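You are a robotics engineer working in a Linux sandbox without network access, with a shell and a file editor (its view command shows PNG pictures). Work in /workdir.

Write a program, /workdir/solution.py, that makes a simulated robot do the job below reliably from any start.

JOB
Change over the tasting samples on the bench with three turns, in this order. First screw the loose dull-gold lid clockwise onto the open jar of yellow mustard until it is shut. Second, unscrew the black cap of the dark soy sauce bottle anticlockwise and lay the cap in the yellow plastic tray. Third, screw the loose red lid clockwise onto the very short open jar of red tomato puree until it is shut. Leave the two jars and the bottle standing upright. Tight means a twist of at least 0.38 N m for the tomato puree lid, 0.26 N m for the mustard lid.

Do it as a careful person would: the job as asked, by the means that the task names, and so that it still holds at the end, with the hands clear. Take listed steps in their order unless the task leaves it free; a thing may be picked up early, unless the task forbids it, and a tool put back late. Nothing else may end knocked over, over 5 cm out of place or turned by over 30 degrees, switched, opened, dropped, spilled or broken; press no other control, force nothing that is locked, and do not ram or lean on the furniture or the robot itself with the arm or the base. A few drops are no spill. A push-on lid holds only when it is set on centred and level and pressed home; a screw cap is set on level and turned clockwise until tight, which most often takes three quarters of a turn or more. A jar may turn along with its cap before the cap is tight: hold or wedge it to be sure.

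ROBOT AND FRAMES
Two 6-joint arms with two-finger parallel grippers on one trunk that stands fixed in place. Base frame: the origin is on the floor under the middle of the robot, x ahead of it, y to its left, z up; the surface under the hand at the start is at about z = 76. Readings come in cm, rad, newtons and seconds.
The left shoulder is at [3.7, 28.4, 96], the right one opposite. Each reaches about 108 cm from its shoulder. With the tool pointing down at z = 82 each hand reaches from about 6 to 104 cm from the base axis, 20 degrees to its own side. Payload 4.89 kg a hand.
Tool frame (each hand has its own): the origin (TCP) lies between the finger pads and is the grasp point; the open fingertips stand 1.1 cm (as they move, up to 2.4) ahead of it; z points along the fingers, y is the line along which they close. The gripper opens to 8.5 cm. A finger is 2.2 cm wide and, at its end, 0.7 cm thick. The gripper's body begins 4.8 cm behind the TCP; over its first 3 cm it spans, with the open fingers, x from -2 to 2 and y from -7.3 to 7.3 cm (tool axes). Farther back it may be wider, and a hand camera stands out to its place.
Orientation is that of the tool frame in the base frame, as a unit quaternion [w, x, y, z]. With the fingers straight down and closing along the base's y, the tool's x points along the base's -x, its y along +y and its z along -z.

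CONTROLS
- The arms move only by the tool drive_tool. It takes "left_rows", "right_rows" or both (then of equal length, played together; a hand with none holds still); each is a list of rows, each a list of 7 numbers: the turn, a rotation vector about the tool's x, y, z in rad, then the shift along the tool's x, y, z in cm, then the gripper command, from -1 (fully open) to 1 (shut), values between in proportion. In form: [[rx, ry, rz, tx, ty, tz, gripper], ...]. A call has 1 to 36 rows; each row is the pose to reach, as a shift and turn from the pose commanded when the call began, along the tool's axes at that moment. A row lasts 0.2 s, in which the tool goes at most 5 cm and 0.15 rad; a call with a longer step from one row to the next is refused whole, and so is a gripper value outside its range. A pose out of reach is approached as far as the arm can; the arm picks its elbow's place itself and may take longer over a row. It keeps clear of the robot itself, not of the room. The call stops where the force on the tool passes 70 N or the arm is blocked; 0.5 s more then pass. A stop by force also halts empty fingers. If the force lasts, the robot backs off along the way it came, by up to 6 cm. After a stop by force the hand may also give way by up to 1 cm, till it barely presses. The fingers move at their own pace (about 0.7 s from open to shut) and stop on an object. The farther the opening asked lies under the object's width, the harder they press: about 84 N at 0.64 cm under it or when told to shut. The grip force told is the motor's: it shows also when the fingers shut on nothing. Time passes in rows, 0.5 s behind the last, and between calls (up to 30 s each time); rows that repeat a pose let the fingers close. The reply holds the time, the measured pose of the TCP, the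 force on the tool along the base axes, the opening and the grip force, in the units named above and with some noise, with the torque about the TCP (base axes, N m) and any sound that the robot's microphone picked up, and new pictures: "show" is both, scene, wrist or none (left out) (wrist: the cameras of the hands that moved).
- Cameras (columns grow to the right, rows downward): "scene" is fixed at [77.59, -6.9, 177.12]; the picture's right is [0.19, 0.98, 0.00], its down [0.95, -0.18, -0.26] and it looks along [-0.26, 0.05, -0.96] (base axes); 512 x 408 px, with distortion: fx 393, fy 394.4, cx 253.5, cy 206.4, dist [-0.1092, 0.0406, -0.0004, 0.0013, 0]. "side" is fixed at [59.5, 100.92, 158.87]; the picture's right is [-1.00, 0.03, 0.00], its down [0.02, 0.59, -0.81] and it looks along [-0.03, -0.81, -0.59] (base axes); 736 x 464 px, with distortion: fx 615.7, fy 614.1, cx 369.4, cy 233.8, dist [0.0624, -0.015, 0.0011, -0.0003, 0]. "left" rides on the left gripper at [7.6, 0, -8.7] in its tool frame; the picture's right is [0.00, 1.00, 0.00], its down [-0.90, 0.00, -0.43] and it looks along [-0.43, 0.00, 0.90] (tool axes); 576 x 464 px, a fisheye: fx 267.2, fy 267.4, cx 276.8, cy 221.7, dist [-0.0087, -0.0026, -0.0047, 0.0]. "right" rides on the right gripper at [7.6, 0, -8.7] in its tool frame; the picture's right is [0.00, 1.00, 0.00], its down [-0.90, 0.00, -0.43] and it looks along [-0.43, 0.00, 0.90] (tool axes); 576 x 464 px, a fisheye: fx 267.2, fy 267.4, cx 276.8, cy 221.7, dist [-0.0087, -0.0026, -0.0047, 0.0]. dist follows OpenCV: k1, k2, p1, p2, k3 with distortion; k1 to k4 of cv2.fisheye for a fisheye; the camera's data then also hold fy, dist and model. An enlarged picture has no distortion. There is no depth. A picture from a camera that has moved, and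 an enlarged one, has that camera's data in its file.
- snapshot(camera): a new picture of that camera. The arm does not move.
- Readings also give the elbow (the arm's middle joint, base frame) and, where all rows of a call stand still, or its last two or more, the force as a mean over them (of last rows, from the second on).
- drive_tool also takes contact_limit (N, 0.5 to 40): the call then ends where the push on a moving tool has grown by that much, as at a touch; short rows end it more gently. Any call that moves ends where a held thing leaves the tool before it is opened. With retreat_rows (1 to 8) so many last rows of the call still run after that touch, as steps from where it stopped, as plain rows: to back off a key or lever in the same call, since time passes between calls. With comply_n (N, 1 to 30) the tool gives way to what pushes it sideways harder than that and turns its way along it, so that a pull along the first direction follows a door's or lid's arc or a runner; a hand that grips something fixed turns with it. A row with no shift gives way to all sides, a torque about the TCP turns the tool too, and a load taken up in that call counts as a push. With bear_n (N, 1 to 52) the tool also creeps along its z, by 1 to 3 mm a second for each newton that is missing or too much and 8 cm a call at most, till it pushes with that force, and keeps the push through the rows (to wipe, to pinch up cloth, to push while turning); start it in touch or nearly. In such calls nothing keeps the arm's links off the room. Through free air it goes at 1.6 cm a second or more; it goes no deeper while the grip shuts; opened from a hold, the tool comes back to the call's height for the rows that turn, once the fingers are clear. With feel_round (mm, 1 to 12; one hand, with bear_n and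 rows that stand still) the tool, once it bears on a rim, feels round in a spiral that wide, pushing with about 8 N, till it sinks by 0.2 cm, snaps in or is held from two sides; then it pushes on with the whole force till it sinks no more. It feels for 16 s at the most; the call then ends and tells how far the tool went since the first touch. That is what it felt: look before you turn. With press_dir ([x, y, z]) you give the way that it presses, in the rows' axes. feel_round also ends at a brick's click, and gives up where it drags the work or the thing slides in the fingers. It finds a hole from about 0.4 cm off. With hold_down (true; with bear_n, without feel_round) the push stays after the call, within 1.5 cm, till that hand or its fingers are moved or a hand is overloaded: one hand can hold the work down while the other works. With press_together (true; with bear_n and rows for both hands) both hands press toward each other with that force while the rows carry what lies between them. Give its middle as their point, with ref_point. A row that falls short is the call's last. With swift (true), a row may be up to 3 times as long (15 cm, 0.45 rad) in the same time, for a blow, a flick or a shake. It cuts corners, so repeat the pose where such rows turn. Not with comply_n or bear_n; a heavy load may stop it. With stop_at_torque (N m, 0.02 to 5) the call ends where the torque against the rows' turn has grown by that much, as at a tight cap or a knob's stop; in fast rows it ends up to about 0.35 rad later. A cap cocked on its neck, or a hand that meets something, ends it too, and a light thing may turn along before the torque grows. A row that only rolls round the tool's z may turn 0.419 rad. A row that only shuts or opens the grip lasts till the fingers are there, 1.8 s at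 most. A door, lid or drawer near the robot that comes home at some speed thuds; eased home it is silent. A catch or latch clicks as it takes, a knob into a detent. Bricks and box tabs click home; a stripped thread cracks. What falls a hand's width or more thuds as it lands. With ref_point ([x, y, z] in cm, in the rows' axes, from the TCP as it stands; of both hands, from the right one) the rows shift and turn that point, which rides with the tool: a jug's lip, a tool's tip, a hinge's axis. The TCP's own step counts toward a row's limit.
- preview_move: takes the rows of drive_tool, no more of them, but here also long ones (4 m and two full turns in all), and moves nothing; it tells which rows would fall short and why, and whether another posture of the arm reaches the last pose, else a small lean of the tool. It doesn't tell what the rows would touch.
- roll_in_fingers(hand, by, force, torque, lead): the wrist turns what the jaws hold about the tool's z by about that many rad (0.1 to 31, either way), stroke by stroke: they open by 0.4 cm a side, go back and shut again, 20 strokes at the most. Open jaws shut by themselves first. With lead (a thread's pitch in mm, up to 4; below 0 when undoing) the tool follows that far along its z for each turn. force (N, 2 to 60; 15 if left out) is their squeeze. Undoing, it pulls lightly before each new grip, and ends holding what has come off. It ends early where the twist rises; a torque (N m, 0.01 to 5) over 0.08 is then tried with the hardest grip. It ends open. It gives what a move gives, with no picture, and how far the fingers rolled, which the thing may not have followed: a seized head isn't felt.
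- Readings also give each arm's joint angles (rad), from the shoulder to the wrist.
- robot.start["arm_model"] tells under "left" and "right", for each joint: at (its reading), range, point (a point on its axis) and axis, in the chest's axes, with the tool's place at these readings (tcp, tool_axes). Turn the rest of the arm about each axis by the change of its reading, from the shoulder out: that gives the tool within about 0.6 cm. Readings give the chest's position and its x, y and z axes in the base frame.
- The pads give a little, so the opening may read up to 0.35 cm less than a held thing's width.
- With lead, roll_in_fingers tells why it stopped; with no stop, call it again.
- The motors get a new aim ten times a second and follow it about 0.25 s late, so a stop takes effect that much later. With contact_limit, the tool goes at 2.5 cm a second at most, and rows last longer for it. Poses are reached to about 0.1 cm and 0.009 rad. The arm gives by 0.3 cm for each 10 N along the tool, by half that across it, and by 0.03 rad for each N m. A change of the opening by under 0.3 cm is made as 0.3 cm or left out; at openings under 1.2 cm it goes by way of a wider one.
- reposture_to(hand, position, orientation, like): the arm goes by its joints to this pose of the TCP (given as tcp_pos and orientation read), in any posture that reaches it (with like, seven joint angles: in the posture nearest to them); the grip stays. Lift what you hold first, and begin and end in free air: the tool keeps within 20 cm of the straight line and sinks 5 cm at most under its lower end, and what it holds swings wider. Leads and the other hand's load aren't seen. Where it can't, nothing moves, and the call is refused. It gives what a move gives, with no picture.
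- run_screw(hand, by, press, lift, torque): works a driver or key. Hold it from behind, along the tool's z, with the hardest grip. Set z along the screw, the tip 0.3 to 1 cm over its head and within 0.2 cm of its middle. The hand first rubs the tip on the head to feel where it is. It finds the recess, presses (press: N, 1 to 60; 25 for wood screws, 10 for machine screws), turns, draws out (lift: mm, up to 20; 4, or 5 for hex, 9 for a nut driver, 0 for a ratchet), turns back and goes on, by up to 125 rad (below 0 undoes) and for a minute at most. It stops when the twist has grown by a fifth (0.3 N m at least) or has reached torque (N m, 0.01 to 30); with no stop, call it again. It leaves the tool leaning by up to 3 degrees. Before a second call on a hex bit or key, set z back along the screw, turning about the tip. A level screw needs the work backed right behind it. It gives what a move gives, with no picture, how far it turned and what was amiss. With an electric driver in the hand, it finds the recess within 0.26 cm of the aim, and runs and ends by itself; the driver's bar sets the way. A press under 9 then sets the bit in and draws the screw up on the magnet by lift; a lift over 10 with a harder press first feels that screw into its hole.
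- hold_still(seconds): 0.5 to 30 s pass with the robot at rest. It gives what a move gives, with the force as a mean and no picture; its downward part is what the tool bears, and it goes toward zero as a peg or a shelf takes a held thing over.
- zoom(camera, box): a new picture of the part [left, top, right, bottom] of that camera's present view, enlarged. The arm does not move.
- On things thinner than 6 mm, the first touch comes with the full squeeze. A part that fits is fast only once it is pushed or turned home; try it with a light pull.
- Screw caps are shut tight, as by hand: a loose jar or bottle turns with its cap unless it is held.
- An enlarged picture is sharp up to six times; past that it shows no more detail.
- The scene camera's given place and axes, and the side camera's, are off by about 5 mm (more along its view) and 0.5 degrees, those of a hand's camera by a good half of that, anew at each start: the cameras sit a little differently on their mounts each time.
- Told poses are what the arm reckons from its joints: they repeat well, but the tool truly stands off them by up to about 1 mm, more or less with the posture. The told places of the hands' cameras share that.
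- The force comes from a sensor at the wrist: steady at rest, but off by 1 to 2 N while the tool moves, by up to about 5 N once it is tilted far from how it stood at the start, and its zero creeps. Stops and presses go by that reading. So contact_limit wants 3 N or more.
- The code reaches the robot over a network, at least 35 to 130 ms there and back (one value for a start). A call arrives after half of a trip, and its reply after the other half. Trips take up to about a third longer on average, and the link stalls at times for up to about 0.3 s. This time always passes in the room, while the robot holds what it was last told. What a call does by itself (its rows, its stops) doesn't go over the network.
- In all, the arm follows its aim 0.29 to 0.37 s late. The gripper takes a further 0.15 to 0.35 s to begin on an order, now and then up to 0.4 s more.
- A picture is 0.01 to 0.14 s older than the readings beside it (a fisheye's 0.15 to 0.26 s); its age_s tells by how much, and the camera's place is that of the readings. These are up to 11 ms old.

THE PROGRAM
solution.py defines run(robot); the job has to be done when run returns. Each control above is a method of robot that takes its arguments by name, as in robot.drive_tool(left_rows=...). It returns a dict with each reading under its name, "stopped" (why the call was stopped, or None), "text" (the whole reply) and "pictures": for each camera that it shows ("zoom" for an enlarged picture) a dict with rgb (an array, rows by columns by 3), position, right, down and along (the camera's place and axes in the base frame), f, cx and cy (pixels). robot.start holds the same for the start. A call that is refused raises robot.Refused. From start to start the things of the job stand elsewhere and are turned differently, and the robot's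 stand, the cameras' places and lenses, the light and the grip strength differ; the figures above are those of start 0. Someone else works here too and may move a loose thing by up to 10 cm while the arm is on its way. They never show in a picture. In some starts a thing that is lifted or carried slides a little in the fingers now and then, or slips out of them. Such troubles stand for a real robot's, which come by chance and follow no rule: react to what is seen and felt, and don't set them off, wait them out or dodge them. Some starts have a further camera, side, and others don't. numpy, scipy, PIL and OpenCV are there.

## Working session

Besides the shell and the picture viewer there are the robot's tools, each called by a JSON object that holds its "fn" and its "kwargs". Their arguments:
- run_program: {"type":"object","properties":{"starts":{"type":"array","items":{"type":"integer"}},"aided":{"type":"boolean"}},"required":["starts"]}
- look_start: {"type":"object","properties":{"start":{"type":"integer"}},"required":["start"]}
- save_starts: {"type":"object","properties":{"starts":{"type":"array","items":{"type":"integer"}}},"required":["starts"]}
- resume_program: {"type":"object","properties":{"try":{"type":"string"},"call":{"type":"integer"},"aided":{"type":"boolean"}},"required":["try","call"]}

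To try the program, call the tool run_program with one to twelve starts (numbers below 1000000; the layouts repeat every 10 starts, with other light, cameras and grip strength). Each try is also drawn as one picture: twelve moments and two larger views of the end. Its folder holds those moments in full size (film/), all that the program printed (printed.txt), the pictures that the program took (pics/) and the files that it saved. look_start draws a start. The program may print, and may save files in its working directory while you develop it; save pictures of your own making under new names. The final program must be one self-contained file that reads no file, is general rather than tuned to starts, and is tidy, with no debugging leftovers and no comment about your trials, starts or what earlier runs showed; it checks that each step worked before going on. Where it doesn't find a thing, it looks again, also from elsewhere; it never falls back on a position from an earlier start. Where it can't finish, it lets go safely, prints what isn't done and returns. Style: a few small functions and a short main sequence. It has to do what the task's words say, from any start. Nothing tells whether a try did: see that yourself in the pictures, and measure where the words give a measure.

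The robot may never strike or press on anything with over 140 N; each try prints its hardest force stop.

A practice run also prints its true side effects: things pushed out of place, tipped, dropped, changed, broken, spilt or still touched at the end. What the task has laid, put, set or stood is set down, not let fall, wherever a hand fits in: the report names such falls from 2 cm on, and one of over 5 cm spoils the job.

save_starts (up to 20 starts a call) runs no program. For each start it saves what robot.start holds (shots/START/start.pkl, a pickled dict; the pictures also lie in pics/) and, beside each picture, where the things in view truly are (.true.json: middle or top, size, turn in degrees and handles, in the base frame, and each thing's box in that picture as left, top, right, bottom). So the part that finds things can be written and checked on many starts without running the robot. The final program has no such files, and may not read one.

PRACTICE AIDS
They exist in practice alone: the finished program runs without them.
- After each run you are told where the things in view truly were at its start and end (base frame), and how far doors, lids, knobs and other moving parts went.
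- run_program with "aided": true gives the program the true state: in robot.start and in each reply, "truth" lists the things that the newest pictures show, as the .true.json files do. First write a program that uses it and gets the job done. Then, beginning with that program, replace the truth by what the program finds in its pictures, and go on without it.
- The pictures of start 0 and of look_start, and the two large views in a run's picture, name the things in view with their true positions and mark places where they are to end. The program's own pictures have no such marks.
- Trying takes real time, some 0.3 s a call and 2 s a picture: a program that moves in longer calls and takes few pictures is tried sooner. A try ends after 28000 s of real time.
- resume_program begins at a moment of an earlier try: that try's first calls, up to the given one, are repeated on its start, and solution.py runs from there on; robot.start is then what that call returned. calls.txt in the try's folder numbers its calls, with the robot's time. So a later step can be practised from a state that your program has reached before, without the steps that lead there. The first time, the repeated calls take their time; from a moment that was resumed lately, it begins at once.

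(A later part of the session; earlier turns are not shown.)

View /workdir/dev/m0.png

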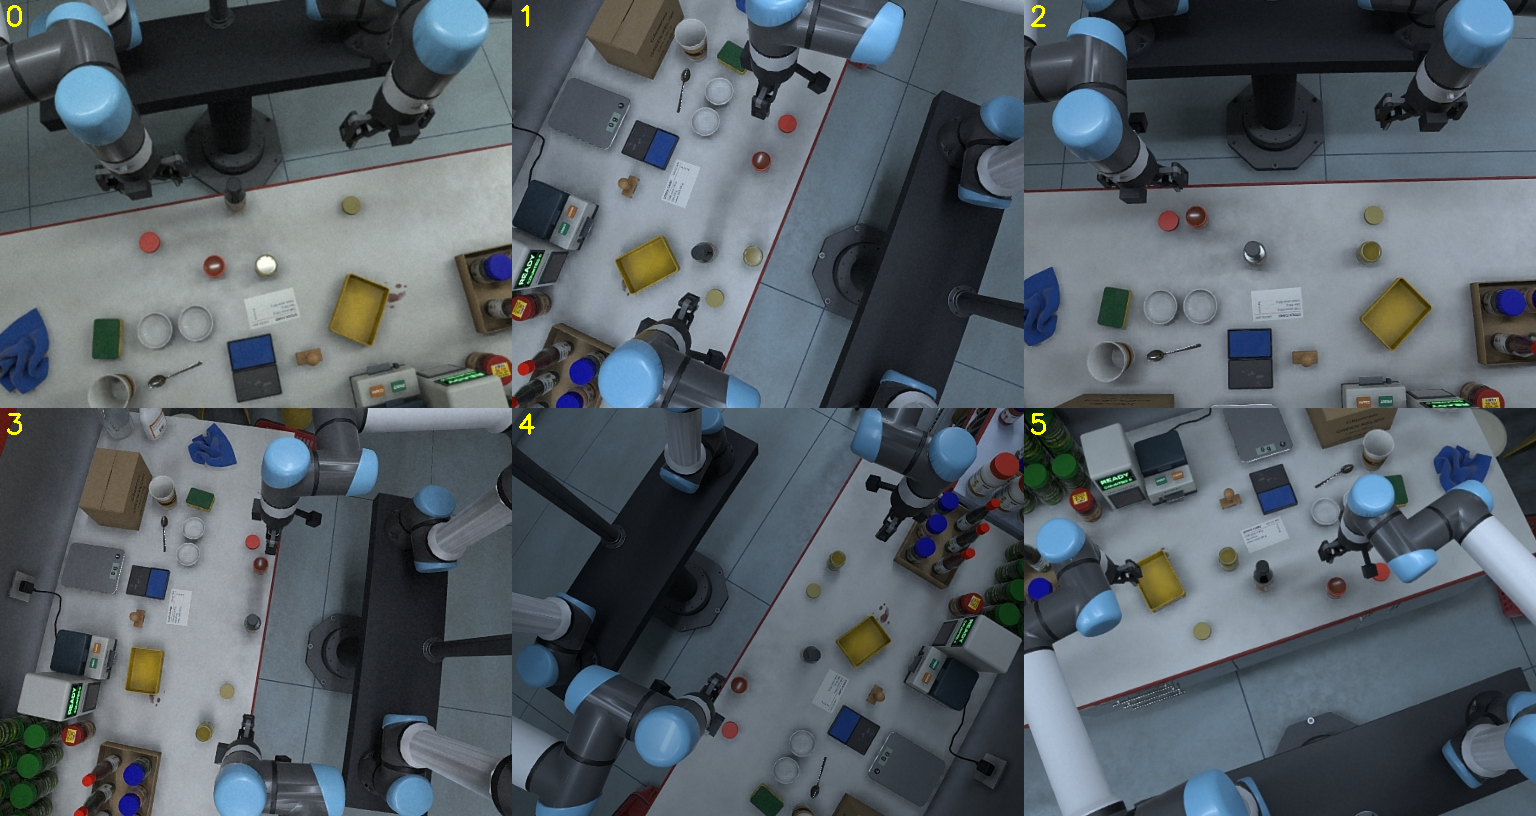

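View /workdir/dev/m1.png

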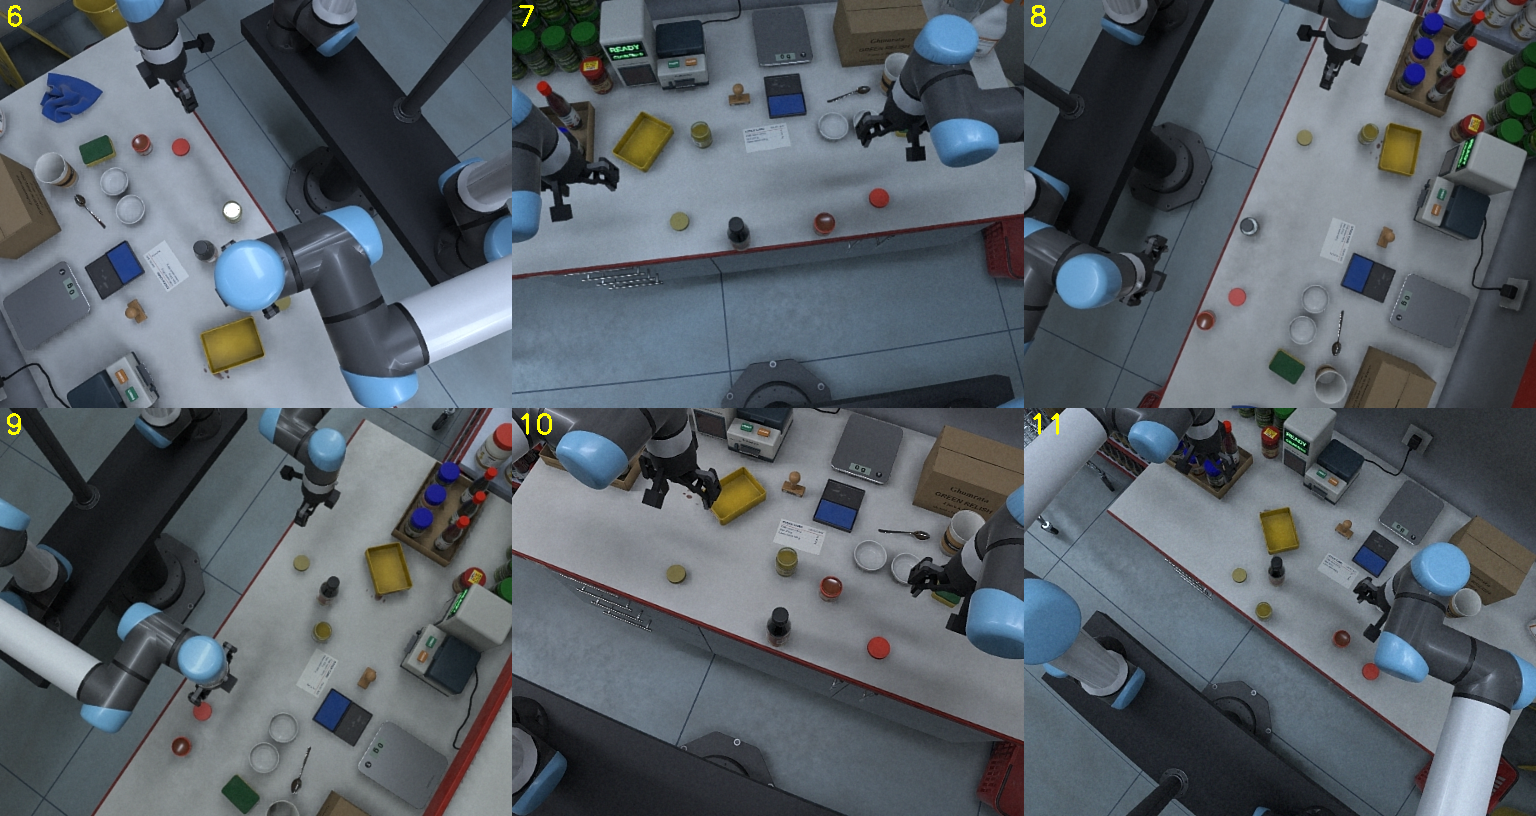

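```bash
cd /workdir; cat > dev/lib0.py <<'EOF'
import numpy as np, cv2, pickle
from scipy.spatial.transform import Rotation as Rot

DOWN = np.diag([-1.0, 1.0, -1.0])
def Rz(a): return Rot.from_rotvec([0,0,a]).as_matrix()
def top_R(yaw): return Rz(yaw) @ DOWN
def side_R(az, pitch):
    z=np.array([np.cos(az)*np.cos(pitch),np.sin(az)*np.cos(pitch),-np.sin(pitch)])
    x=np.array([np.cos(az)*np.sin(pitch),np.sin(az)*np.sin(pitch),np.cos(pitch)])
    return np.column_stack([x,np.cross(z,x),z])
def quat(R):
    q=Rot.from_matrix(R).as_quat(); return [float(q[3]),float(q[0]),float(q[1]),float(q[2])]
def gcmd(w): return float(np.clip(1-2*w/8.5,-1,1))
class Bot:
    def __init__(s,robot):
        s.r=robot; s.s=dict(robot.start); s.g={h:(-1.0 if s.s[h+'_grip_force']<5 else 1.0) for h in('left','right')}
    def call(s,name,**k):
        o=getattr(s.r,name)(**k); s.s.update({a:b for a,b in o.items() if a!='pictures'}); return o
    def pose(s,h):
        q=s.s[h+'_orientation']
        return np.array(s.s[h+'_tcp_pos'],float), Rot.from_quat([q[1],q[2],q[3],q[0]]).as_matrix()
    def rows(s,h,p,R,step=4.0,turn=0.14):
        p0,R0=s.pose(h)
        p=p0 if p is None else np.array(p,float); R=R0 if R is None else R
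        d=R0.T@(p-p0); w=Rot.from_matrix(R0.T@R).as_rotvec()
        n=int(max(1,np.ceil(np.linalg.norm(d)/step),np.ceil(np.linalg.norm(w)/turn)))
        return [[*map(float,w*k/n),*map(float,d*k/n),s.g[h]] for k in range(1,n+1)]
    def move(s,h,p=None,R=None,step=4.0,turn=0.14,**k):
        while True:
            rows=s.rows(h,p,R,step,turn)
            o=s.call('drive_tool',**{h+'_rows':rows[:36]},**k)
            if len(rows)<=36 or o['stopped']: break
        if o['stopped']: print('STOP',o['stopped'])
        return o
    def grip(s,h,w,**k):
        s.g[h]=gcmd(w)
        return s.call('drive_tool',**{h+'_rows':[[0,0,0,0,0,0,s.g[h]]]},**k)
    def brief(s,h):
        g=s.s; return f"{h} t={g['time']} p={g[h+'_tcp_pos']} F={g[h+'_force']} T={g[h+'_ft_torque']} o={g[h+'_opening']} gf={g[h+'_grip_force']}"
    def truth(s,name):
        for t in s.s['truth']:
            if t['name']==name: return t
EOF
cat > dev/e1.py <<'EOF'
def run(robot):
    b=Bot(robot)
    print(robot.start['truth'])
    b.call('zoom',camera='side',box=[290,170,440,290])
    b.call('zoom',camera='side',box=[340,20,500,200])
    b.move('right',[62,-17,100],top_R(0),show='wrist')
    b.move('right',[64.5,-13.2,90],top_R(0.8),show='wrist')
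    b.move('right',[55,-29,90],top_R(0),show='wrist')
    b.move('right',[55,-29,83],top_R(0),show='wrist')
    b.move('right',[55,-40,110],top_R(0))
    b.move('left',[66.8,-0.7,104],top_R(0),show='wrist')
    b.move('left',[66.8,-0.7,92],top_R(-0.8),show='wrist')
    b.move('left',[55,25,100],top_R(0))
    o=b.move('left',[55,25,83],top_R(0),show='wrist')
    print(o['text'])
    b.call('zoom',camera='side',box=[270,150,520,400])
    b.grip('left',5.0)
    o=b.call('zoom',camera='side',box=[270,150,520,400])
    print({k:v for k,v in o['pictures']['zoom'].items() if k!='rgb'},o['pictures']['zoom']['rgb'].shape)
    o=b.call('zoom',camera='left',box=[200,100,360,260])
    print({k:v for k,v in o['pictures']['zoom'].items() if k!='rgb'},o['pictures']['zoom']['rgb'].shape)
    print(o['text'])
EOF
cat dev/lib0.py dev/e1.py > solution.py
```

```text
(no output)
```

{"fn": "run_program", "kwargs": {"starts": [0], "aided": true}}

```text
start 0: the program ran to its end; ended at 20 s after 15 calls; force stops 0; side effects: none; picture: runs/002_start0/film.png
truly, at the start (base frame, cm): mustard jar middle [66.8, -0.7, 80.1], turned -38.0 degrees; soy sauce bottle middle [49.0, -5.1, 84.4], turned 89.0 degrees; tester tray top [81.4, 20.0, 76.4], turned -123.0 degrees; tomato puree jar middle [64.5, -13.2, 78.7], turned -15.0 degrees; soy sauce cap middle [49.0, -5.1, 91.8], turned 89.0 degrees; tomato puree lid middle [55.0, -29.0, 76.6], turned -90.0 degrees; mustard lid middle [55.0, 25.0, 76.6], turned -90.0 degrees; tasting dish middle [77.0, -20.0, 77.5], turned -90.0 degrees; tasting dish middle [77.0, -30.0, 77.5], turned -90.0 degrees
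truly, at the end (base frame, cm): mustard jar middle [66.8, -0.7, 80.1], turned -38.0 degrees; soy sauce bottle middle [49.0, -5.1, 84.4], turned 89.0 degrees; tester tray top [81.4, 20.0, 76.4], turned -123.0 degrees; tomato puree jar middle [64.5, -13.2, 78.7], turned -15.0 degrees; mustard lid middle [55.0, 25.0, 76.6], turned -90.0 degrees; tray for opened packs middle [81.4, 20.0, 77.7], turned -123.0 degrees; soy sauce cap middle [49.0, -5.1, 91.8], turned 89.0 degrees; stock card middle [77.0, -1.0, 76.0], turned -87.0 degrees; tomato puree lid middle [55.0, -29.0, 76.6], turned -90.0 degrees; mint dip jar middle [78.7, 54.2, 81.4], turned -58.0 degrees; mint dip lid middle [78.7, 54.2, 85.8], turned -58.0 degrees; sponge middle [77.0, -42.0, 77.6]; rubber stamp middle [90.0, 5.5, 79.9], turned -90.0 degrees; tasting dish middle [77.0, -30.0, 77.5], turned -90.0 degrees; power switch middle [95.9, 25.0, 79.9], slid to 1.0 (shut 0.0, open 1.0); tasting dish middle [77.0, -20.0, 77.5], turned -90.0 degrees
truly, parts that move: clear key slides from 0 (shut) to 3 (open) mm: -0 at the start, -0 to -0 on the way, -0 at the end; power switch slides from 0 (shut) to 10 (open) mm: 10 at the start, 10 to 10 on the way, 10 at the end
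[{'name': 'mustard jar', 'centre': [66.8, -0.7, 80.1], 'size': [5.4, 5.4, 8.3], 'yaw': -38.0, 'tilt': 0, 'foot_top_z': [76.0, 84.3]}, {'name': 'soy sauce bottle', 'centre': [49.0, -5.1, 84.4], 'size': [5.4, 5.4, 16.8], 'yaw': 89.0, 'tilt': 0, 'foot_top_z': [76.0, 92.8]}, {'name': 'tester tray', 'top': [81.4, 20.0, 76.4], 'size': [10.4, 14.4], 'yaw': -123.0}, {'name': 'tomato puree jar', 'centre': [64.5, -13.2, 78.7], 'size': [5.4, 5.4, 5.4], 'yaw': -15.0, 'tilt': 0, 'foot_top_z': [76.0, 81.4]}, {'name': 'soy sauce cap', 'centre': [49.0, -5.1, 91.8], 'size': [3.4, 3.4, 2.6], 'yaw': 89.0, 'tilt': 0, 'foot_top_z': [90.5, 93.1]}, {'name': 'tomato puree lid', 'centre': [55.0, -29.0, 76.6], 'size': [5.4, 5.4, 1.2], 'yaw': -90.0, 'tilt': 0, 'foot_top_z': [76.0, 77.2]}, {'name': 'mustard lid', 'centre': [55.0, 25.0, 76.6], 'size': [5.0, 5.0, 1.3], 'yaw': -90.0, 'tilt': 0, 'foot_top_z': [76.0, 77.3]}, {'name': 'tasting dish', 'centre': [77.0, -20.0, 77.5], 'size': [8.5, 8.3, 3.0], 'yaw': -90.0, 'tilt': 0, 'foot_top_z': [76.0, 79.0]}, {'name': 'tasting dish', 'centre': [77.0, -30.0, 77.5], 'size': [8.5, 8.3, 3.0], 'yaw': -90.0, 'tilt': 0, 'foot_top_z': [76.0, 79.0]}]
time: 17.9
left_tcp_pos: [55.07, 25.03, 83.08]
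left_orientation: [0.002, 0.001, 1.0, 0.001]
left_force: [-0.1, 0.4, 0.1]
left_ft_torque: [-0.06, -0.01, 0.01]
left_opening: 8.53
left_grip_force: 0.1
left_joint angles: [0.073, 0.328, 0.0, 2.075, 2.407, 1.573, 0.072]
left_elbow: [19.62, 40.31, 136.21]
right_tcp_pos: [54.99, -39.91, 110.02]
right_orientation: [0.001, 0.0, 1.0, 0.0]
right_force: [0.4, 0.1, -0.6]
right_ft_torque: [0.0, 0.05, 0.0]
right_opening: 8.53
right_grip_force: 0.1
right_joint angles: [-0.234, -0.044, 0.0, 1.723, 1.681, 1.571, -0.234]
right_elbow: [4.4, -40.89, 138.49]
left joints allow a turn about the tool's z of: [3.142, -2.967]
chest position: [-0.01, 0.0, 95.98]
chest axes: [[1.0, 0.0, 0.0], [0.0, 1.0, 0.0], [0.0, 0.0, 1.0]]
{'position': array([ 59.5 , 100.92, 158.87]), 'right': array([-0.9994,  0.0342,  0.    ]), 'down': array([ 0.0202,  0.5907, -0.8066]), 'along': array([-0.0276, -0.8061, -0.5911]), 'f': 1136.5, 'cx': 321.0, 'cy': 154.8, 'age_s': 0.11} (461, 736, 3)
{'position': array([47.33, 24.86, 91.78]), 'right': array([1.2e-03, 1.0e+00, 7.0e-04]), 'down': array([ 0.9005, -0.0014,  0.435 ]), 'along': array([ 4.350e-01,  2.000e-04, -9.005e-01]), 'f': 862.1, 'cx': 275.4, 'cy': 443.0, 'age_s': 0.243} (576, 576, 3)
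3.23 times; it has an f, cx and cy of its own
```

```bash
cd /workdir; ls runs/002_start0 runs/002_start0/pics runs/002_start0/film; cat runs/002_start0/calls.txt | cut -c1-150; cat > dev/mont.py <<'EOF'
import sys,cv2,numpy as np
out=sys.argv[1]; cols=int(sys.argv[2]); w=int(sys.argv[3]); fs=sys.argv[4:]
ims=[]
for f in fs:
    i=cv2.imread(f); i=cv2.resize(i,(w,int(i.shape[0]*w/i.shape[1])),interpolation=cv2.INTER_AREA if w<i.shape[1] else cv2.INTER_CUBIC); cv2.putText(i,f.split('/')[-1][:-4],(3,14),0,0.5,(0,255,255),1); ims.append(i)
h=max(i.shape[0] for i in ims)
ims=[np.pad(i,((0,h-i.shape[0]),(0,0),(0,0))) for i in ims]
while len(ims)%cols: ims.append(np.zeros_like(ims[0]))
cv2.imwrite(out,np.vstack([np.hstack(ims[k:k+cols]) for k in range(0,len(ims),cols)]))
EOF
python3 dev/mont.py dev/a.png 2 736 runs/002_start0/pics/*zoom*.png; python3 dev/mont.py dev/b.png 3 520 $(ls runs/002_start0/pics/*_right.png runs/002_start0/pics/*_left.png | grep -v 000_)
```

```text
runs/002_start0:
calls.txt
film
film.png
pics
printed.txt
solution.py

runs/002_start0/film:
00_0s.png
01_0s.png
02_6s.png
03_6s.png
04_6s.png
05_12s.png
06_12s.png
07_18s.png
08_18s.png
09_18s.png
10_20s.png
11_20s.png

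runs/002_start0/pics:
000_left.json
000_left.png
000_right.json
000_right.png
000_scene.json
000_scene.png
000_side.json
000_side.png
001_zoom.json
001_zoom.png
002_zoom.json
002_zoom.png
003_right.json
003_right.png
004_right.json
004_right.png
005_right.json
005_right.png
007_right.json
007_right.png
009_left.json
009_left.png
011_left.json
011_left.png
013_left.json
013_left.png
015_zoom.json
015_zoom.png
017_zoom.json
017_zoom.png
018_zoom.json
018_zoom.png
1 0.1 s zoom
2 0.2 s zoom
3 1.8 s drive_tool
4 3.8 s drive_tool
5 6.0 s drive_tool
6 7.1 s drive_tool
7 9.5 s drive_tool
8 11.8 s drive_tool
9 13.8 s drive_tool
10 16.2 s drive_tool
11 17.9 s drive_tool
12 18.1 s zoom
13 19.7 s drive_tool
14 19.8 s zoom
15 19.9 s zoom
```

View /workdir/dev/a.png

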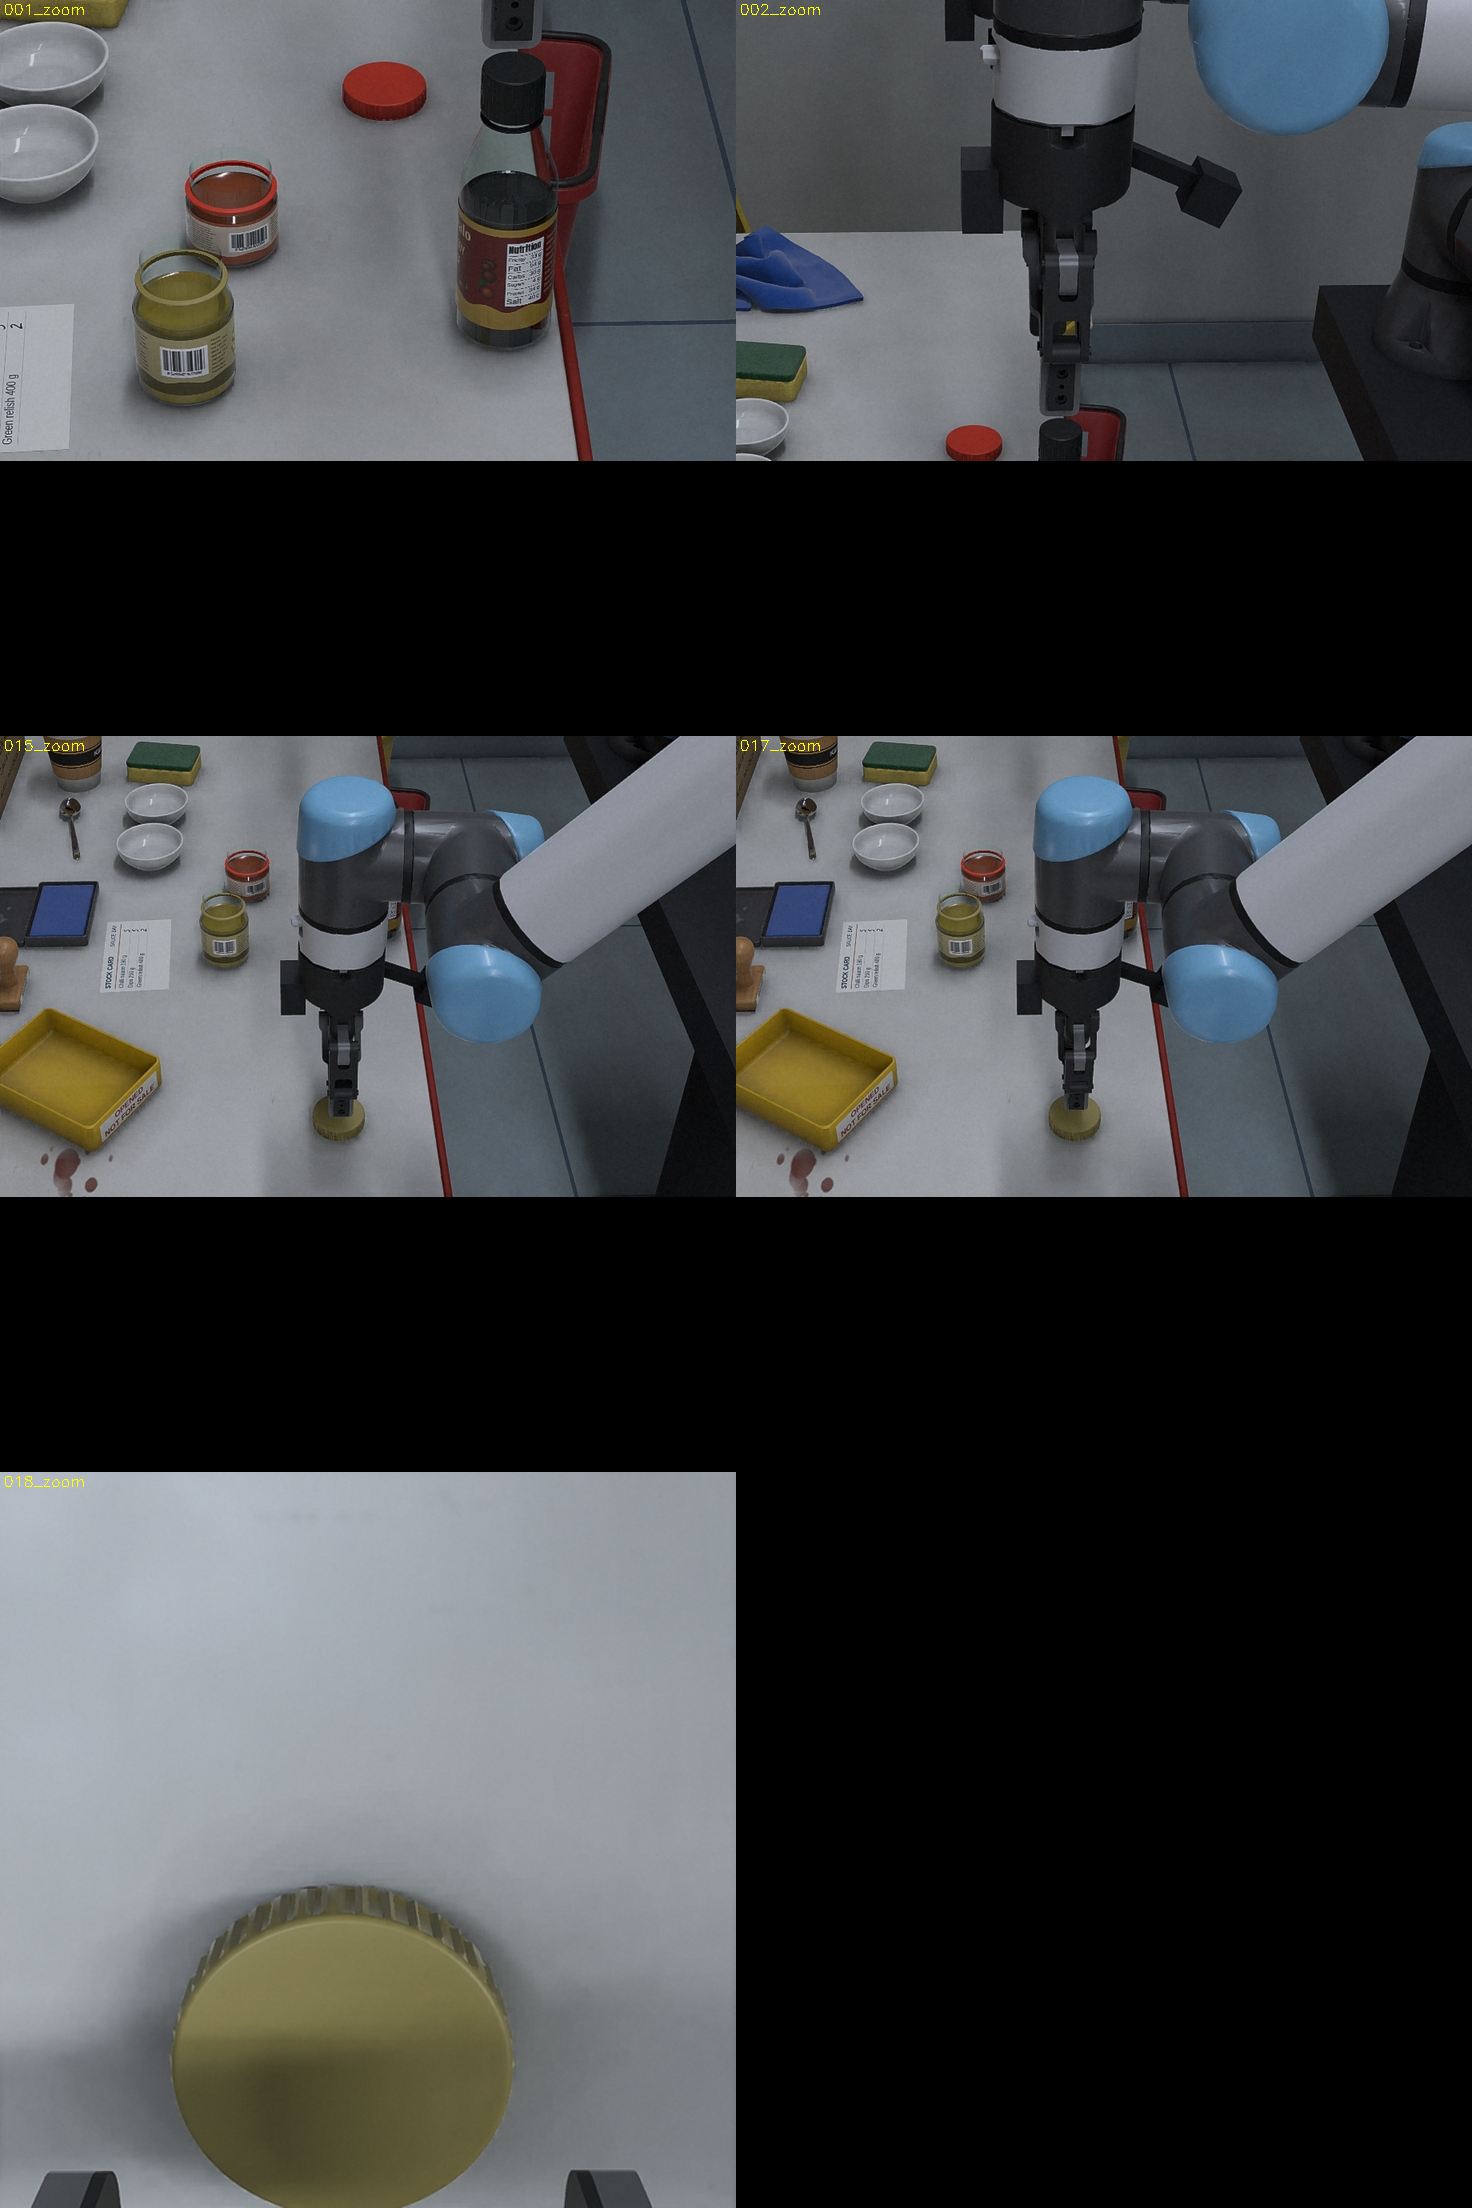

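View /workdir/dev/b.png

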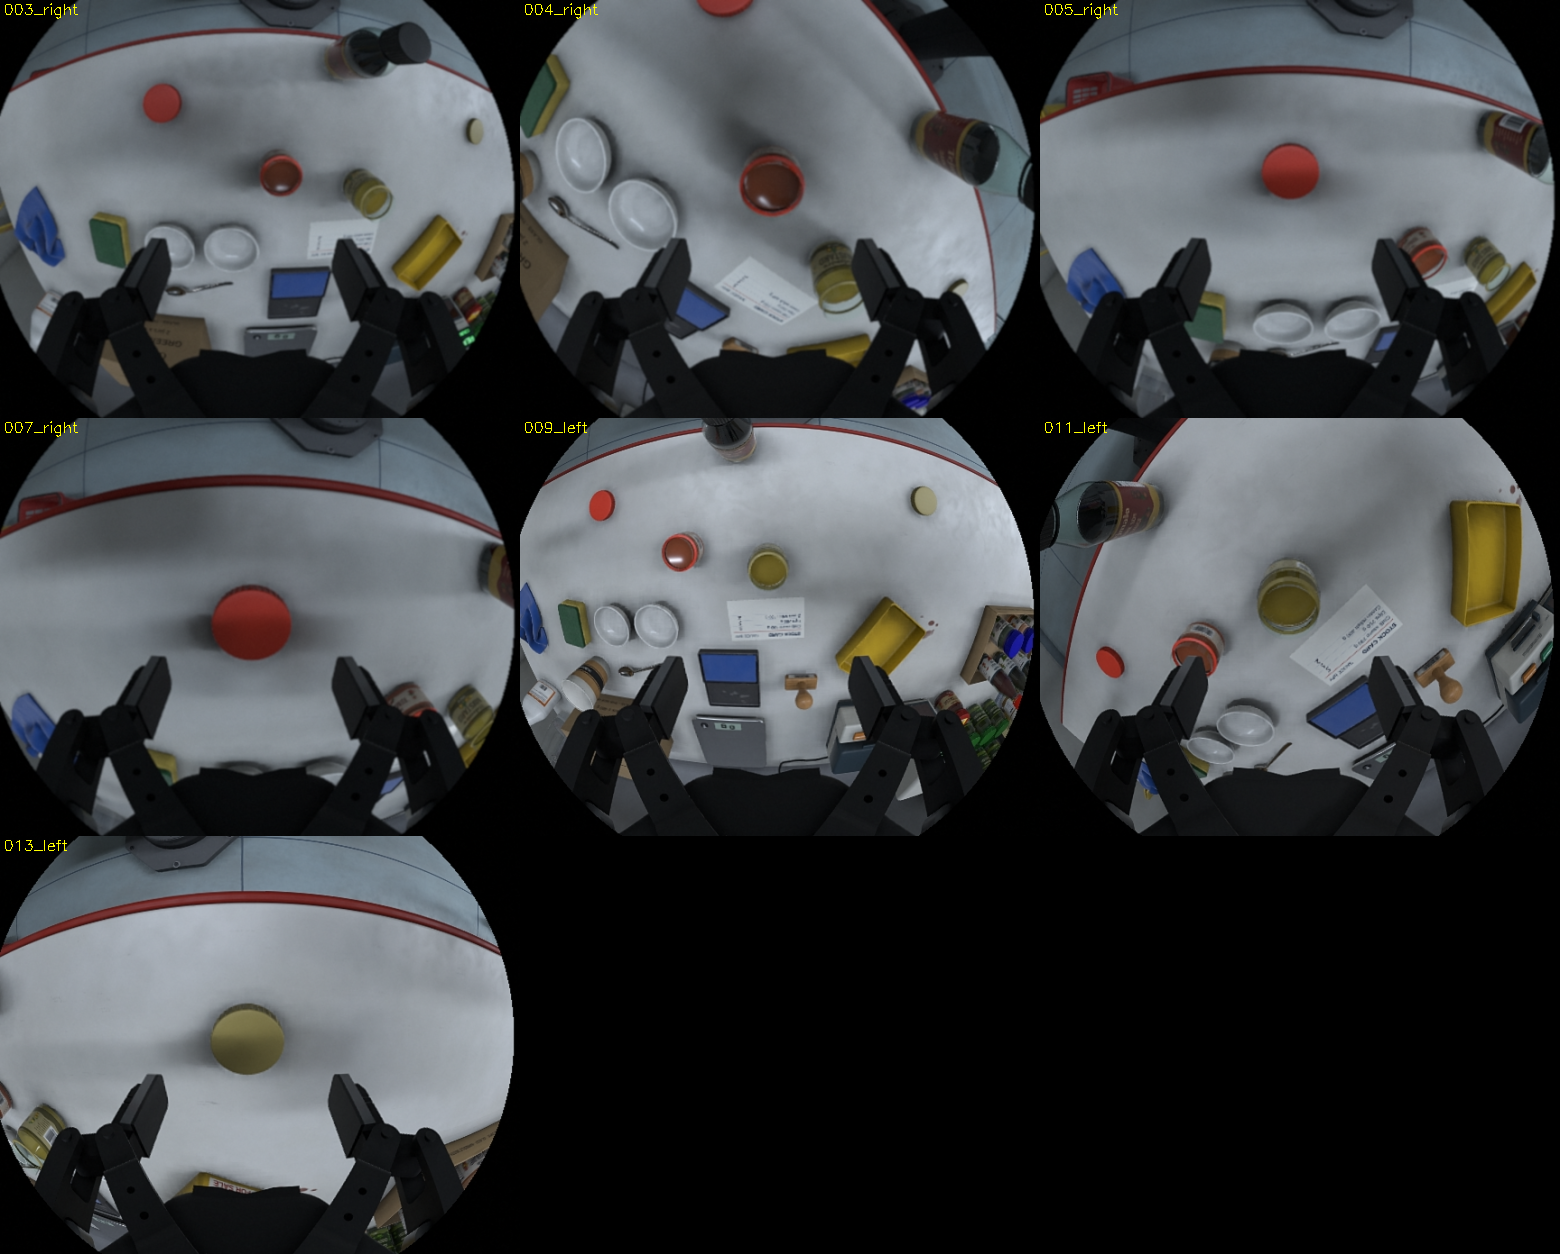

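```bash
cd /workdir; cat > dev/e2.py <<'EOF'
def tr(b,*names):
    b.call('snapshot',camera='side')
    for n in names:
        t=b.truth(n); print('    ',n,t and (t['centre'],t['yaw'],t['tilt']))
def run(robot):
    b=Bot(robot); h='right'
    b.move(h,[55,-42,82],top_R(0))
    for w in (8.5,7,6,5.2,3.4,0):
        b.grip(h,w)
        b.move(h,[55,-42,79.0],top_R(0))
        o=b.move(h,[55,-42,76.5],top_R(0),step=0.2,contact_limit=4)
        print(w,b.brief(h))
        b.move(h,[55,-42,80],top_R(0))
    b.grip(h,7.5)
    b.move(h,[55,-29,82],top_R(0))
    b.move(h,[55,-29,78.2],top_R(0))
    b.grip(h,0)
    print(b.brief(h))
    b.move(h,[55,-29,86],top_R(0))
    tr(b,'tomato puree lid')
    b.move(h,[64.5,-13.2,86],top_R(1.5))
    b.move(h,[64.5,-13.2,84],top_R(1.5))
    print(b.brief(h))
    o=b.move(h,[64.5,-13.2,81],top_R(1.5),step=0.15,contact_limit=4)
    print(b.brief(h)); tr(b,'tomato puree lid','tomato puree jar')
    b.call('zoom',camera='side',box=[290,170,400,250])
    for k in range(10):
        rows=[[0,0,0.1*(i+1),0,0,0,1] for i in range(4)]
        o=b.call('drive_tool',right_rows=rows,bear_n=8,stop_at_torque=0.5)
        print(k,o['stopped'],b.brief(h),o['text'].split('\n')[-1][:100] ); tr(b,'tomato puree lid','tomato puree jar')
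    print(o['text'])
EOF
cat dev/lib0.py dev/e2.py > solution.py
```

```text
(no output)
```

{"fn": "run_program", "kwargs": {"starts": [0], "aided": true}}

```text
start 0: the program ran to its end; ended at 68 s after 56 calls; force stops 0; side effects: paste s/cap is still touched; picture: runs/003_start0/film.png
truly, at the start (base frame, cm): mustard jar middle [66.8, -0.7, 80.1], turned -38.0 degrees; soy sauce bottle middle [49.0, -5.1, 84.4], turned 89.0 degrees; tester tray top [81.4, 20.0, 76.4], turned -123.0 degrees; tomato puree jar middle [64.5, -13.2, 78.7], turned -15.0 degrees; soy sauce cap middle [49.0, -5.1, 91.8], turned 89.0 degrees; tomato puree lid middle [55.0, -29.0, 76.6], turned -90.0 degrees; mustard lid middle [55.0, 25.0, 76.6], turned -90.0 degrees; tasting dish middle [77.0, -20.0, 77.5], turned -90.0 degrees; tasting dish middle [77.0, -30.0, 77.5], turned -90.0 degrees
truly, at the end (base frame, cm): mustard jar middle [66.8, -0.7, 80.1], turned -38.0 degrees; soy sauce bottle middle [49.0, -5.1, 84.4], turned 89.0 degrees; tester tray top [81.4, 20.0, 76.4], turned -123.0 degrees; tomato puree jar middle [64.4, -13.6, 78.7], turned 151.0 degrees; tomato puree lid middle [64.7, -13.2, 82.0], turned 127.0 degrees; tasting dish middle [77.0, -20.0, 77.5], turned -90.0 degrees; stock card middle [77.0, -1.0, 76.0], turned -87.0 degrees; soy sauce cap middle [49.0, -5.1, 91.8], turned 89.0 degrees; tasting dish middle [77.0, -30.0, 77.5], turned -90.0 degrees; ink pad middle [90.0, -8.0, 76.8], turned -90.0 degrees; teaspoon middle [88.0, -27.0, 76.7], turned -78.0 degrees; rubber stamp middle [90.0, 5.5, 79.9], turned -90.0 degrees; sponge middle [77.0, -42.0, 77.6]; paper cup middle [89.0, -40.0, 81.6], turned -90.0 degrees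; mustard lid middle [55.0, 25.0, 76.6], turned -90.0 degrees; tray for opened packs middle [81.4, 20.0, 77.7], turned -123.0 degrees
, 0)
     tomato puree jar ([65.1, -13.2, 78.7], -90.0, 0)
4 None right t=58.5 p=[64.67, -13.24, 83.61] F=[1.7, 1.2, 8.5] T=[-0.02, 0.06, 0.04] o=5.4 gf=80.7 chest axes: [[1.0, 0.0, 0.0001], [0.0, 1.0, -0.0001], [-0.0001, 0.0001, 1.0]]
     tomato puree lid ([64.6, -13.2, 82.0], -118.0, 0)
     tomato puree jar ([65.2, -13.5, 78.7], -111.0, 0)
5 None right t=60.3 p=[64.64, -13.2, 83.61] F=[0.5, -0.9, 9.3] T=[0.04, -0.01, 0.01] o=5.4 gf=80.6 chest axes: [[1.0, 0.0, 0.0002], [0.0, 1.0, 0.0], [-0.0002, 0.0, 1.0]]
     tomato puree lid ([64.6, -13.1, 82.0], -141.0, 0)
     tomato puree jar ([65.1, -13.6, 78.7], -131.0, 0)
6 None right t=62.1 p=[64.65, -13.26, 83.61] F=[2.0, -0.9, 8.4] T=[-0.06, 0.15, 0.04] o=5.4 gf=80.8 chest axes: [[1.0, 0.0, 0.0002], [0.0, 1.0, 0.0], [-0.0002, 0.0, 1.0]]
     tomato puree lid ([64.6, -13.1, 82.0], -164.0, 0)
     tomato puree jar ([64.9, -13.8, 78.7], -151.0, 0)
7 None right t=63.8 p=[64.62, -13.29, 83.61] F=[1.4, -1.6, 8.5] T=[-0.03, 0.23, 0.03] o=5.4 gf=80.8 chest axes: [[1.0, 0.0, 0.0002], [0.0, 1.0, 0.0], [-0.0002, 0.0, 1.0]]
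     tomato puree lid ([64.6, -13.2, 82.0], 173.0, 1)
     tomato puree jar ([64.6, -13.8, 78.7], -169.0, 0)
8 None right t=65.6 p=[64.58, -13.25, 83.62] F=[0.1, -1.1, 6.3] T=[0.02, 0.13, 0.02] o=5.4 gf=80.4 chest axes: [[1.0, 0.0, 0.0001], [0.0, 1.0, 0.0], [-0.0001, 0.0, 1.0]]
     tomato puree lid ([64.6, -13.2, 82.0], 150.0, 0)
     tomato puree jar ([64.4, -13.7, 78.7], 171.0, 0)
9 None right t=67.3 p=[64.66, -13.26, 83.62] F=[2.1, -1.8, 8.6] T=[0.08, 0.21, 0.05] o=5.4 gf=80.5 chest axes: [[1.0, 0.0, 0.0002], [0.0, 1.0, 0.0], [-0.0002, 0.0, 1.0]]
     tomato puree lid ([64.7, -13.2, 82.0], 127.0, 0)
     tomato puree jar ([64.4, -13.6, 78.7], 151.0, 0)
time: 67.3
left_tcp_pos: [52.17, 20.53, 114.1]
left_orientation: [0.0, 0.0, 1.0, 0.0]
left_force: [0.5, 0.6, 0.5]
left_ft_torque: [-0.07, 0.07, 0.0]
left_opening: 8.53
left_grip_force: 0.1
left_joint angles: [0.169, -0.002, 0.0, 1.578, 1.576, 1.571, 0.169]
left_elbow: [5.8, 41.3, 138.49]
right_tcp_pos: [64.66, -13.26, 83.62]
right_orientation: [0.002, 0.949, 0.316, 0.001]
right_force: [2.1, -1.8, 8.6]
right_ft_torque: [0.08, 0.21, 0.05]
right_opening: 5.4
right_grip_force: 80.5
right_joint angles: [0.25, 0.569, 0.0, 1.662, 2.234, 1.574, 2.749]
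right_elbow: [28.0, -35.69, 131.8]
right joints allow a turn about the tool's z of: [0.175, -5.76]
chest position: [-0.02, 0.01, 95.98]
chest axes: [[1.0, 0.0, 0.0002], [0.0, 1.0, 0.0], [-0.0002, 0.0, 1.0]]
```

```bash
cd /workdir; cut -c1-140 runs/003_start0/printed.txt | head -42
```

```text
STOP stopped in row 12 (right hand): the force on the tool changed by as much as was asked; the commanded pose now lies on the row's line, a
8.5 right t=7.8 p=[55.01, -41.99, 77.06] F=[1.2, -0.2, 1.4] T=[0.05, 0.15, 0.03] o=8.53 gf=0.2
STOP stopped in row 10 (right hand): the force on the tool changed by as much as was asked; the commanded pose now lies on the row's line, a
7 right t=13.9 p=[55.0, -41.98, 77.61] F=[0.5, 0.0, 1.2] T=[0.04, 0.07, 0.01] o=7.03 gf=0.2
STOP stopped in row 8 (right hand): the force on the tool changed by as much as was asked; the commanded pose now lies on the row's line, as
6 right t=19.5 p=[55.02, -41.97, 77.9] F=[0.2, -0.2, 0.1] T=[0.05, 0.0, 0.0] o=6.05 gf=0.4
STOP stopped in row 7 (right hand): the force on the tool changed by as much as was asked; the commanded pose now lies on the row's line, as
5.2 right t=24.8 p=[54.99, -41.94, 78.04] F=[1.0, -0.3, 0.9] T=[0.09, 0.11, 0.0] o=5.25 gf=0.0
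STOP stopped in row 6 (right hand): the force on the tool changed by as much as was asked; the commanded pose now lies on the row's line, as
3.4 right t=30.1 p=[55.0, -42.02, 78.3] F=[1.0, -0.2, 0.9] T=[0.05, 0.14, 0.01] o=3.44 gf=0.0
STOP stopped in row 5 (right hand): the force on the tool changed by as much as was asked; the commanded pose now lies on the row's line, as
0 right t=35.3 p=[55.02, -42.01, 78.39] F=[1.1, 0.4, 0.8] T=[0.0, 0.12, 0.02] o=0.0 gf=62.1
right t=42.7 p=[55.07, -29.09, 78.23] F=[0.8, -0.2, 0.2] T=[0.05, 0.11, 0.0] o=5.4 gf=80.4
     tomato puree lid ([54.9, -29.0, 84.3], -90.0, 1)
right t=48.0 p=[64.58, -13.24, 84.06] F=[0.8, 0.4, 0.3] T=[-0.05, 0.11, -0.01] o=5.4 gf=80.1
STOP stopped in row 6 (right hand): the force on the tool changed by as much as was asked; the commanded pose now lies on the row's line, as
right t=49.9 p=[64.6, -13.21, 83.64] F=[0.5, 0.1, 0.4] T=[-0.02, 0.06, 0.0] o=5.4 gf=80.6
     tomato puree lid ([64.6, -13.3, 82.0], -4.0, 0)
     tomato puree jar ([64.5, -13.2, 78.7], -15.0, 0)
0 None right t=51.7 p=[64.61, -13.17, 83.63] F=[-0.6, -0.7, 6.8] T=[0.23, 0.18, 0.04] o=5.4 gf=80.5 chest axes: [[1.0, 0.0, 0.0002], [0.0, 1
     tomato puree lid ([64.6, -13.2, 82.0], -27.0, 0)
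     tomato puree jar ([64.6, -13.1, 78.7], -35.0, 1)
1 None right t=53.4 p=[64.63, -13.2, 83.62] F=[-0.6, 0.5, 8.9] T=[0.29, 0.15, 0.05] o=5.4 gf=81.1 chest axes: [[1.0, 0.0, 0.0002], [0.0, 1.0
     tomato puree lid ([64.5, -13.2, 82.0], -49.0, 0)
     tomato puree jar ([64.7, -13.1, 78.7], -56.0, 0)
2 None right t=55.1 p=[64.6, -13.19, 83.61] F=[-0.3, 0.8, 6.0] T=[0.21, 0.07, 0.04] o=5.4 gf=80.8 chest axes: [[1.0, 0.0, 0.0002], [0.0, 1.0
     tomato puree lid ([64.5, -13.2, 82.0], -72.0, 0)
     tomato puree jar ([64.8, -13.1, 78.7], -76.0, 0)
3 None right t=56.8 p=[64.65, -13.17, 83.62] F=[-0.8, 0.4, 9.3] T=[0.29, -0.03, 0.05] o=5.4 gf=80.4 chest axes: [[1.0, 0.0, 0.0002], [0.0, 1
     tomato puree lid ([64.6, -13.2, 82.0], -95.0, 0)
     tomato puree jar ([65.1, -13.2, 78.7], -90.0, 0)
4 None right t=58.5 p=[64.67, -13.24, 83.61] F=[1.7, 1.2, 8.5] T=[-0.02, 0.06, 0.04] o=5.4 gf=80.7 chest axes: [[1.0, 0.0, 0.0001], [0.0, 1.
     tomato puree lid ([64.6, -13.2, 82.0], -118.0, 0)
     tomato puree jar ([65.2, -13.5, 78.7], -111.0, 0)
5 None right t=60.3 p=[64.64, -13.2, 83.61] F=[0.5, -0.9, 9.3] T=[0.04, -0.01, 0.01] o=5.4 gf=80.6 chest axes: [[1.0, 0.0, 0.0002], [0.0, 1.
     tomato puree lid ([64.6, -13.1, 82.0], -141.0, 0)
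     tomato puree jar ([65.1, -13.6, 78.7], -131.0, 0)
6 None right t=62.1 p=[64.65, -13.26, 83.61] F=[2.0, -0.9, 8.4] T=[-0.06, 0.15, 0.04] o=5.4 gf=80.8 chest axes: [[1.0, 0.0, 0.0002], [0.0, 1
     tomato puree lid ([64.6, -13.1, 82.0], -164.0, 0)
     tomato puree jar ([64.9, -13.8, 78.7], -151.0, 0)
7 None right t=63.8 p=[64.62, -13.29, 83.61] F=[1.4, -1.6, 8.5] T=[-0.03, 0.23, 0.03] o=5.4 gf=80.8 chest axes: [[1.0, 0.0, 0.0002], [0.0, 1
     tomato puree lid ([64.6, -13.2, 82.0], 173.0, 1)
```

```bash
cd /workdir; cat > dev/kin.py <<'EOF'
UP=np.array([0,0,1.0])
SIDE={'left':1,'right':-1}
def posture(hand,p,R,flip):
    s=SIDE[hand]; base=np.array([6.0,42.0*s,96.0])
    W=p-24.2*R[:,2]; d=W-base; r=np.hypot(d[0],d[1])
    if r<16: return None
    az=np.arctan2(d[1],d[0])+s*np.arcsin(13.3/r)
    u=np.array([np.cos(az),np.sin(az),0]); n=s*np.array([u[1],-u[0],0])
    q5=np.arccos(np.clip(R[:,2]@n,-1,1))*(-1 if flip else 1)
    if abs(np.sin(q5))<0.2: return None
    e=(R[:,2]-np.cos(q5)*n)/np.sin(q5)
    a5=(np.arctan2(e@u,e[2])-np.pi/2+0.5)%(2*np.pi)-0.5
    d5=np.sin(a5)*u+np.cos(a5)*UP
    P=W-10*d5-13.3*n; a,b=(P-base)@u,(P-base)[2]
    c=(a*a+b*b-42.5**2-39.2**2)/(2*42.5*39.2)
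    if abs(c)>=1: return None
    q3=np.arccos(c); q1=np.arctan2(a,b)-np.arctan2(39.2*np.sin(q3),42.5+39.2*c)
    q4=q1+q3-a5+np.pi/2
    q6=np.arctan2(-s*np.cross(-d5,R[:,0])@R[:,2],-d5@R[:,0])
    E=base+42.5*(np.sin(q1)*u+np.cos(q1)*UP)
    return np.array([-s*az,q1,0,q3,q4,q5,q6]),dict(base=base,n=n,E=E,P=P,W=W,d5=d5)
EOF
cat > dev/t1.py <<'EOF'
exec(open('dev/lib0.py').read()); exec(open('dev/kin.py').read())
np.set_printoptions(precision=3,suppress=True)
for s in (0,4,8):
    d=pickle.load(open(f'shots/{s}/start.pkl','rb'))
    for h in ('left','right'):
        q=d[h+'_orientation']; R=Rot.from_quat([q[1],q[2],q[3],q[0]]).as_matrix()
        print(posture(h,np.array(d[h+'_tcp_pos']),R,False)[0],d[h+'_joint angles'])
q=[0.002, 0.949, 0.316, 0.001];R=Rot.from_quat([q[1],q[2],q[3],q[0]]).as_matrix()
print(posture('right',np.array([64.66, -13.26, 83.62]),R,False)[0],[0.25, 0.569, 0.0, 1.662, 2.234, 1.574, 2.749])
for az in (0,0.3,0.6,0.9,1.2):
    R=side_R(az,0.35); r=posture('right',np.array([64.5,-13.2,78.3])-R[:,2],R,True); print(az,r and (r[0],r[1]['W'],r[1]['P']))
EOF
python3 dev/t1.py
```

```text
[ 0.171 -0.001  0.     1.577  1.576  1.571  0.171] [0.169, -0.002, 0.0, 1.578, 1.576, 1.571, 0.169]
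[0.181 0.013 0.    1.643 1.656 1.569 0.181] [0.18, 0.012, 0.0, 1.644, 1.656, 1.571, 0.182]
[-0.134  0.234  0.     1.406  1.639  1.571 -0.134] [-0.136, 0.232, 0.0, 1.407, 1.639, 1.571, -0.136]
[ 0.139 -0.034  0.     1.612  1.578  1.571  0.139] [0.138, -0.035, 0.0, 1.611, 1.578, 1.571, 0.138]
[-0.008  0.273  0.     1.438  1.711  1.571 -0.008] [-0.01, 0.272, 0.0, 1.438, 1.71, 1.571, -0.01]
[-0.018 -0.181  0.     1.83   1.649  1.569 -0.016] [-0.019, -0.182, 0.0, 1.831, 1.649, 1.569, -0.019]
[0.252 0.57  0.    1.66  2.232 1.575 2.751] [0.25, 0.569, 0.0, 1.662, 2.234, 1.574, 2.749]
0 (array([ 0.392,  0.662,  0.   ,  1.922,  0.637, -1.938,  0.141]), array([ 40.828, -13.2  ,  86.941]), array([ 49.307, -24.086,  96.242]))
0.3 (array([ 0.224,  0.614,  0.   ,  2.028,  0.72 , -1.499, -0.026]), array([ 41.885, -20.196,  86.941]), array([ 48.188, -32.402,  96.332]))
0.6 (array([ 0.054,  0.623,  0.   ,  2.016,  0.665, -1.061, -0.205]), array([ 44.962, -26.566,  86.941]), array([ 49.605, -39.634,  96.137]))
0.9 (array([-0.07 ,  0.701,  0.   ,  1.876,  0.433, -0.684, -0.464]), array([ 49.785, -31.743,  86.941]), array([ 54.265, -45.391,  95.341]))
1.2 (array([-0.133,  0.878,  0.   ,  1.595, -0.095, -0.42 , -0.956]), array([ 55.922, -35.263,  86.941]), array([ 62.486, -49.561,  92.362]))
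```

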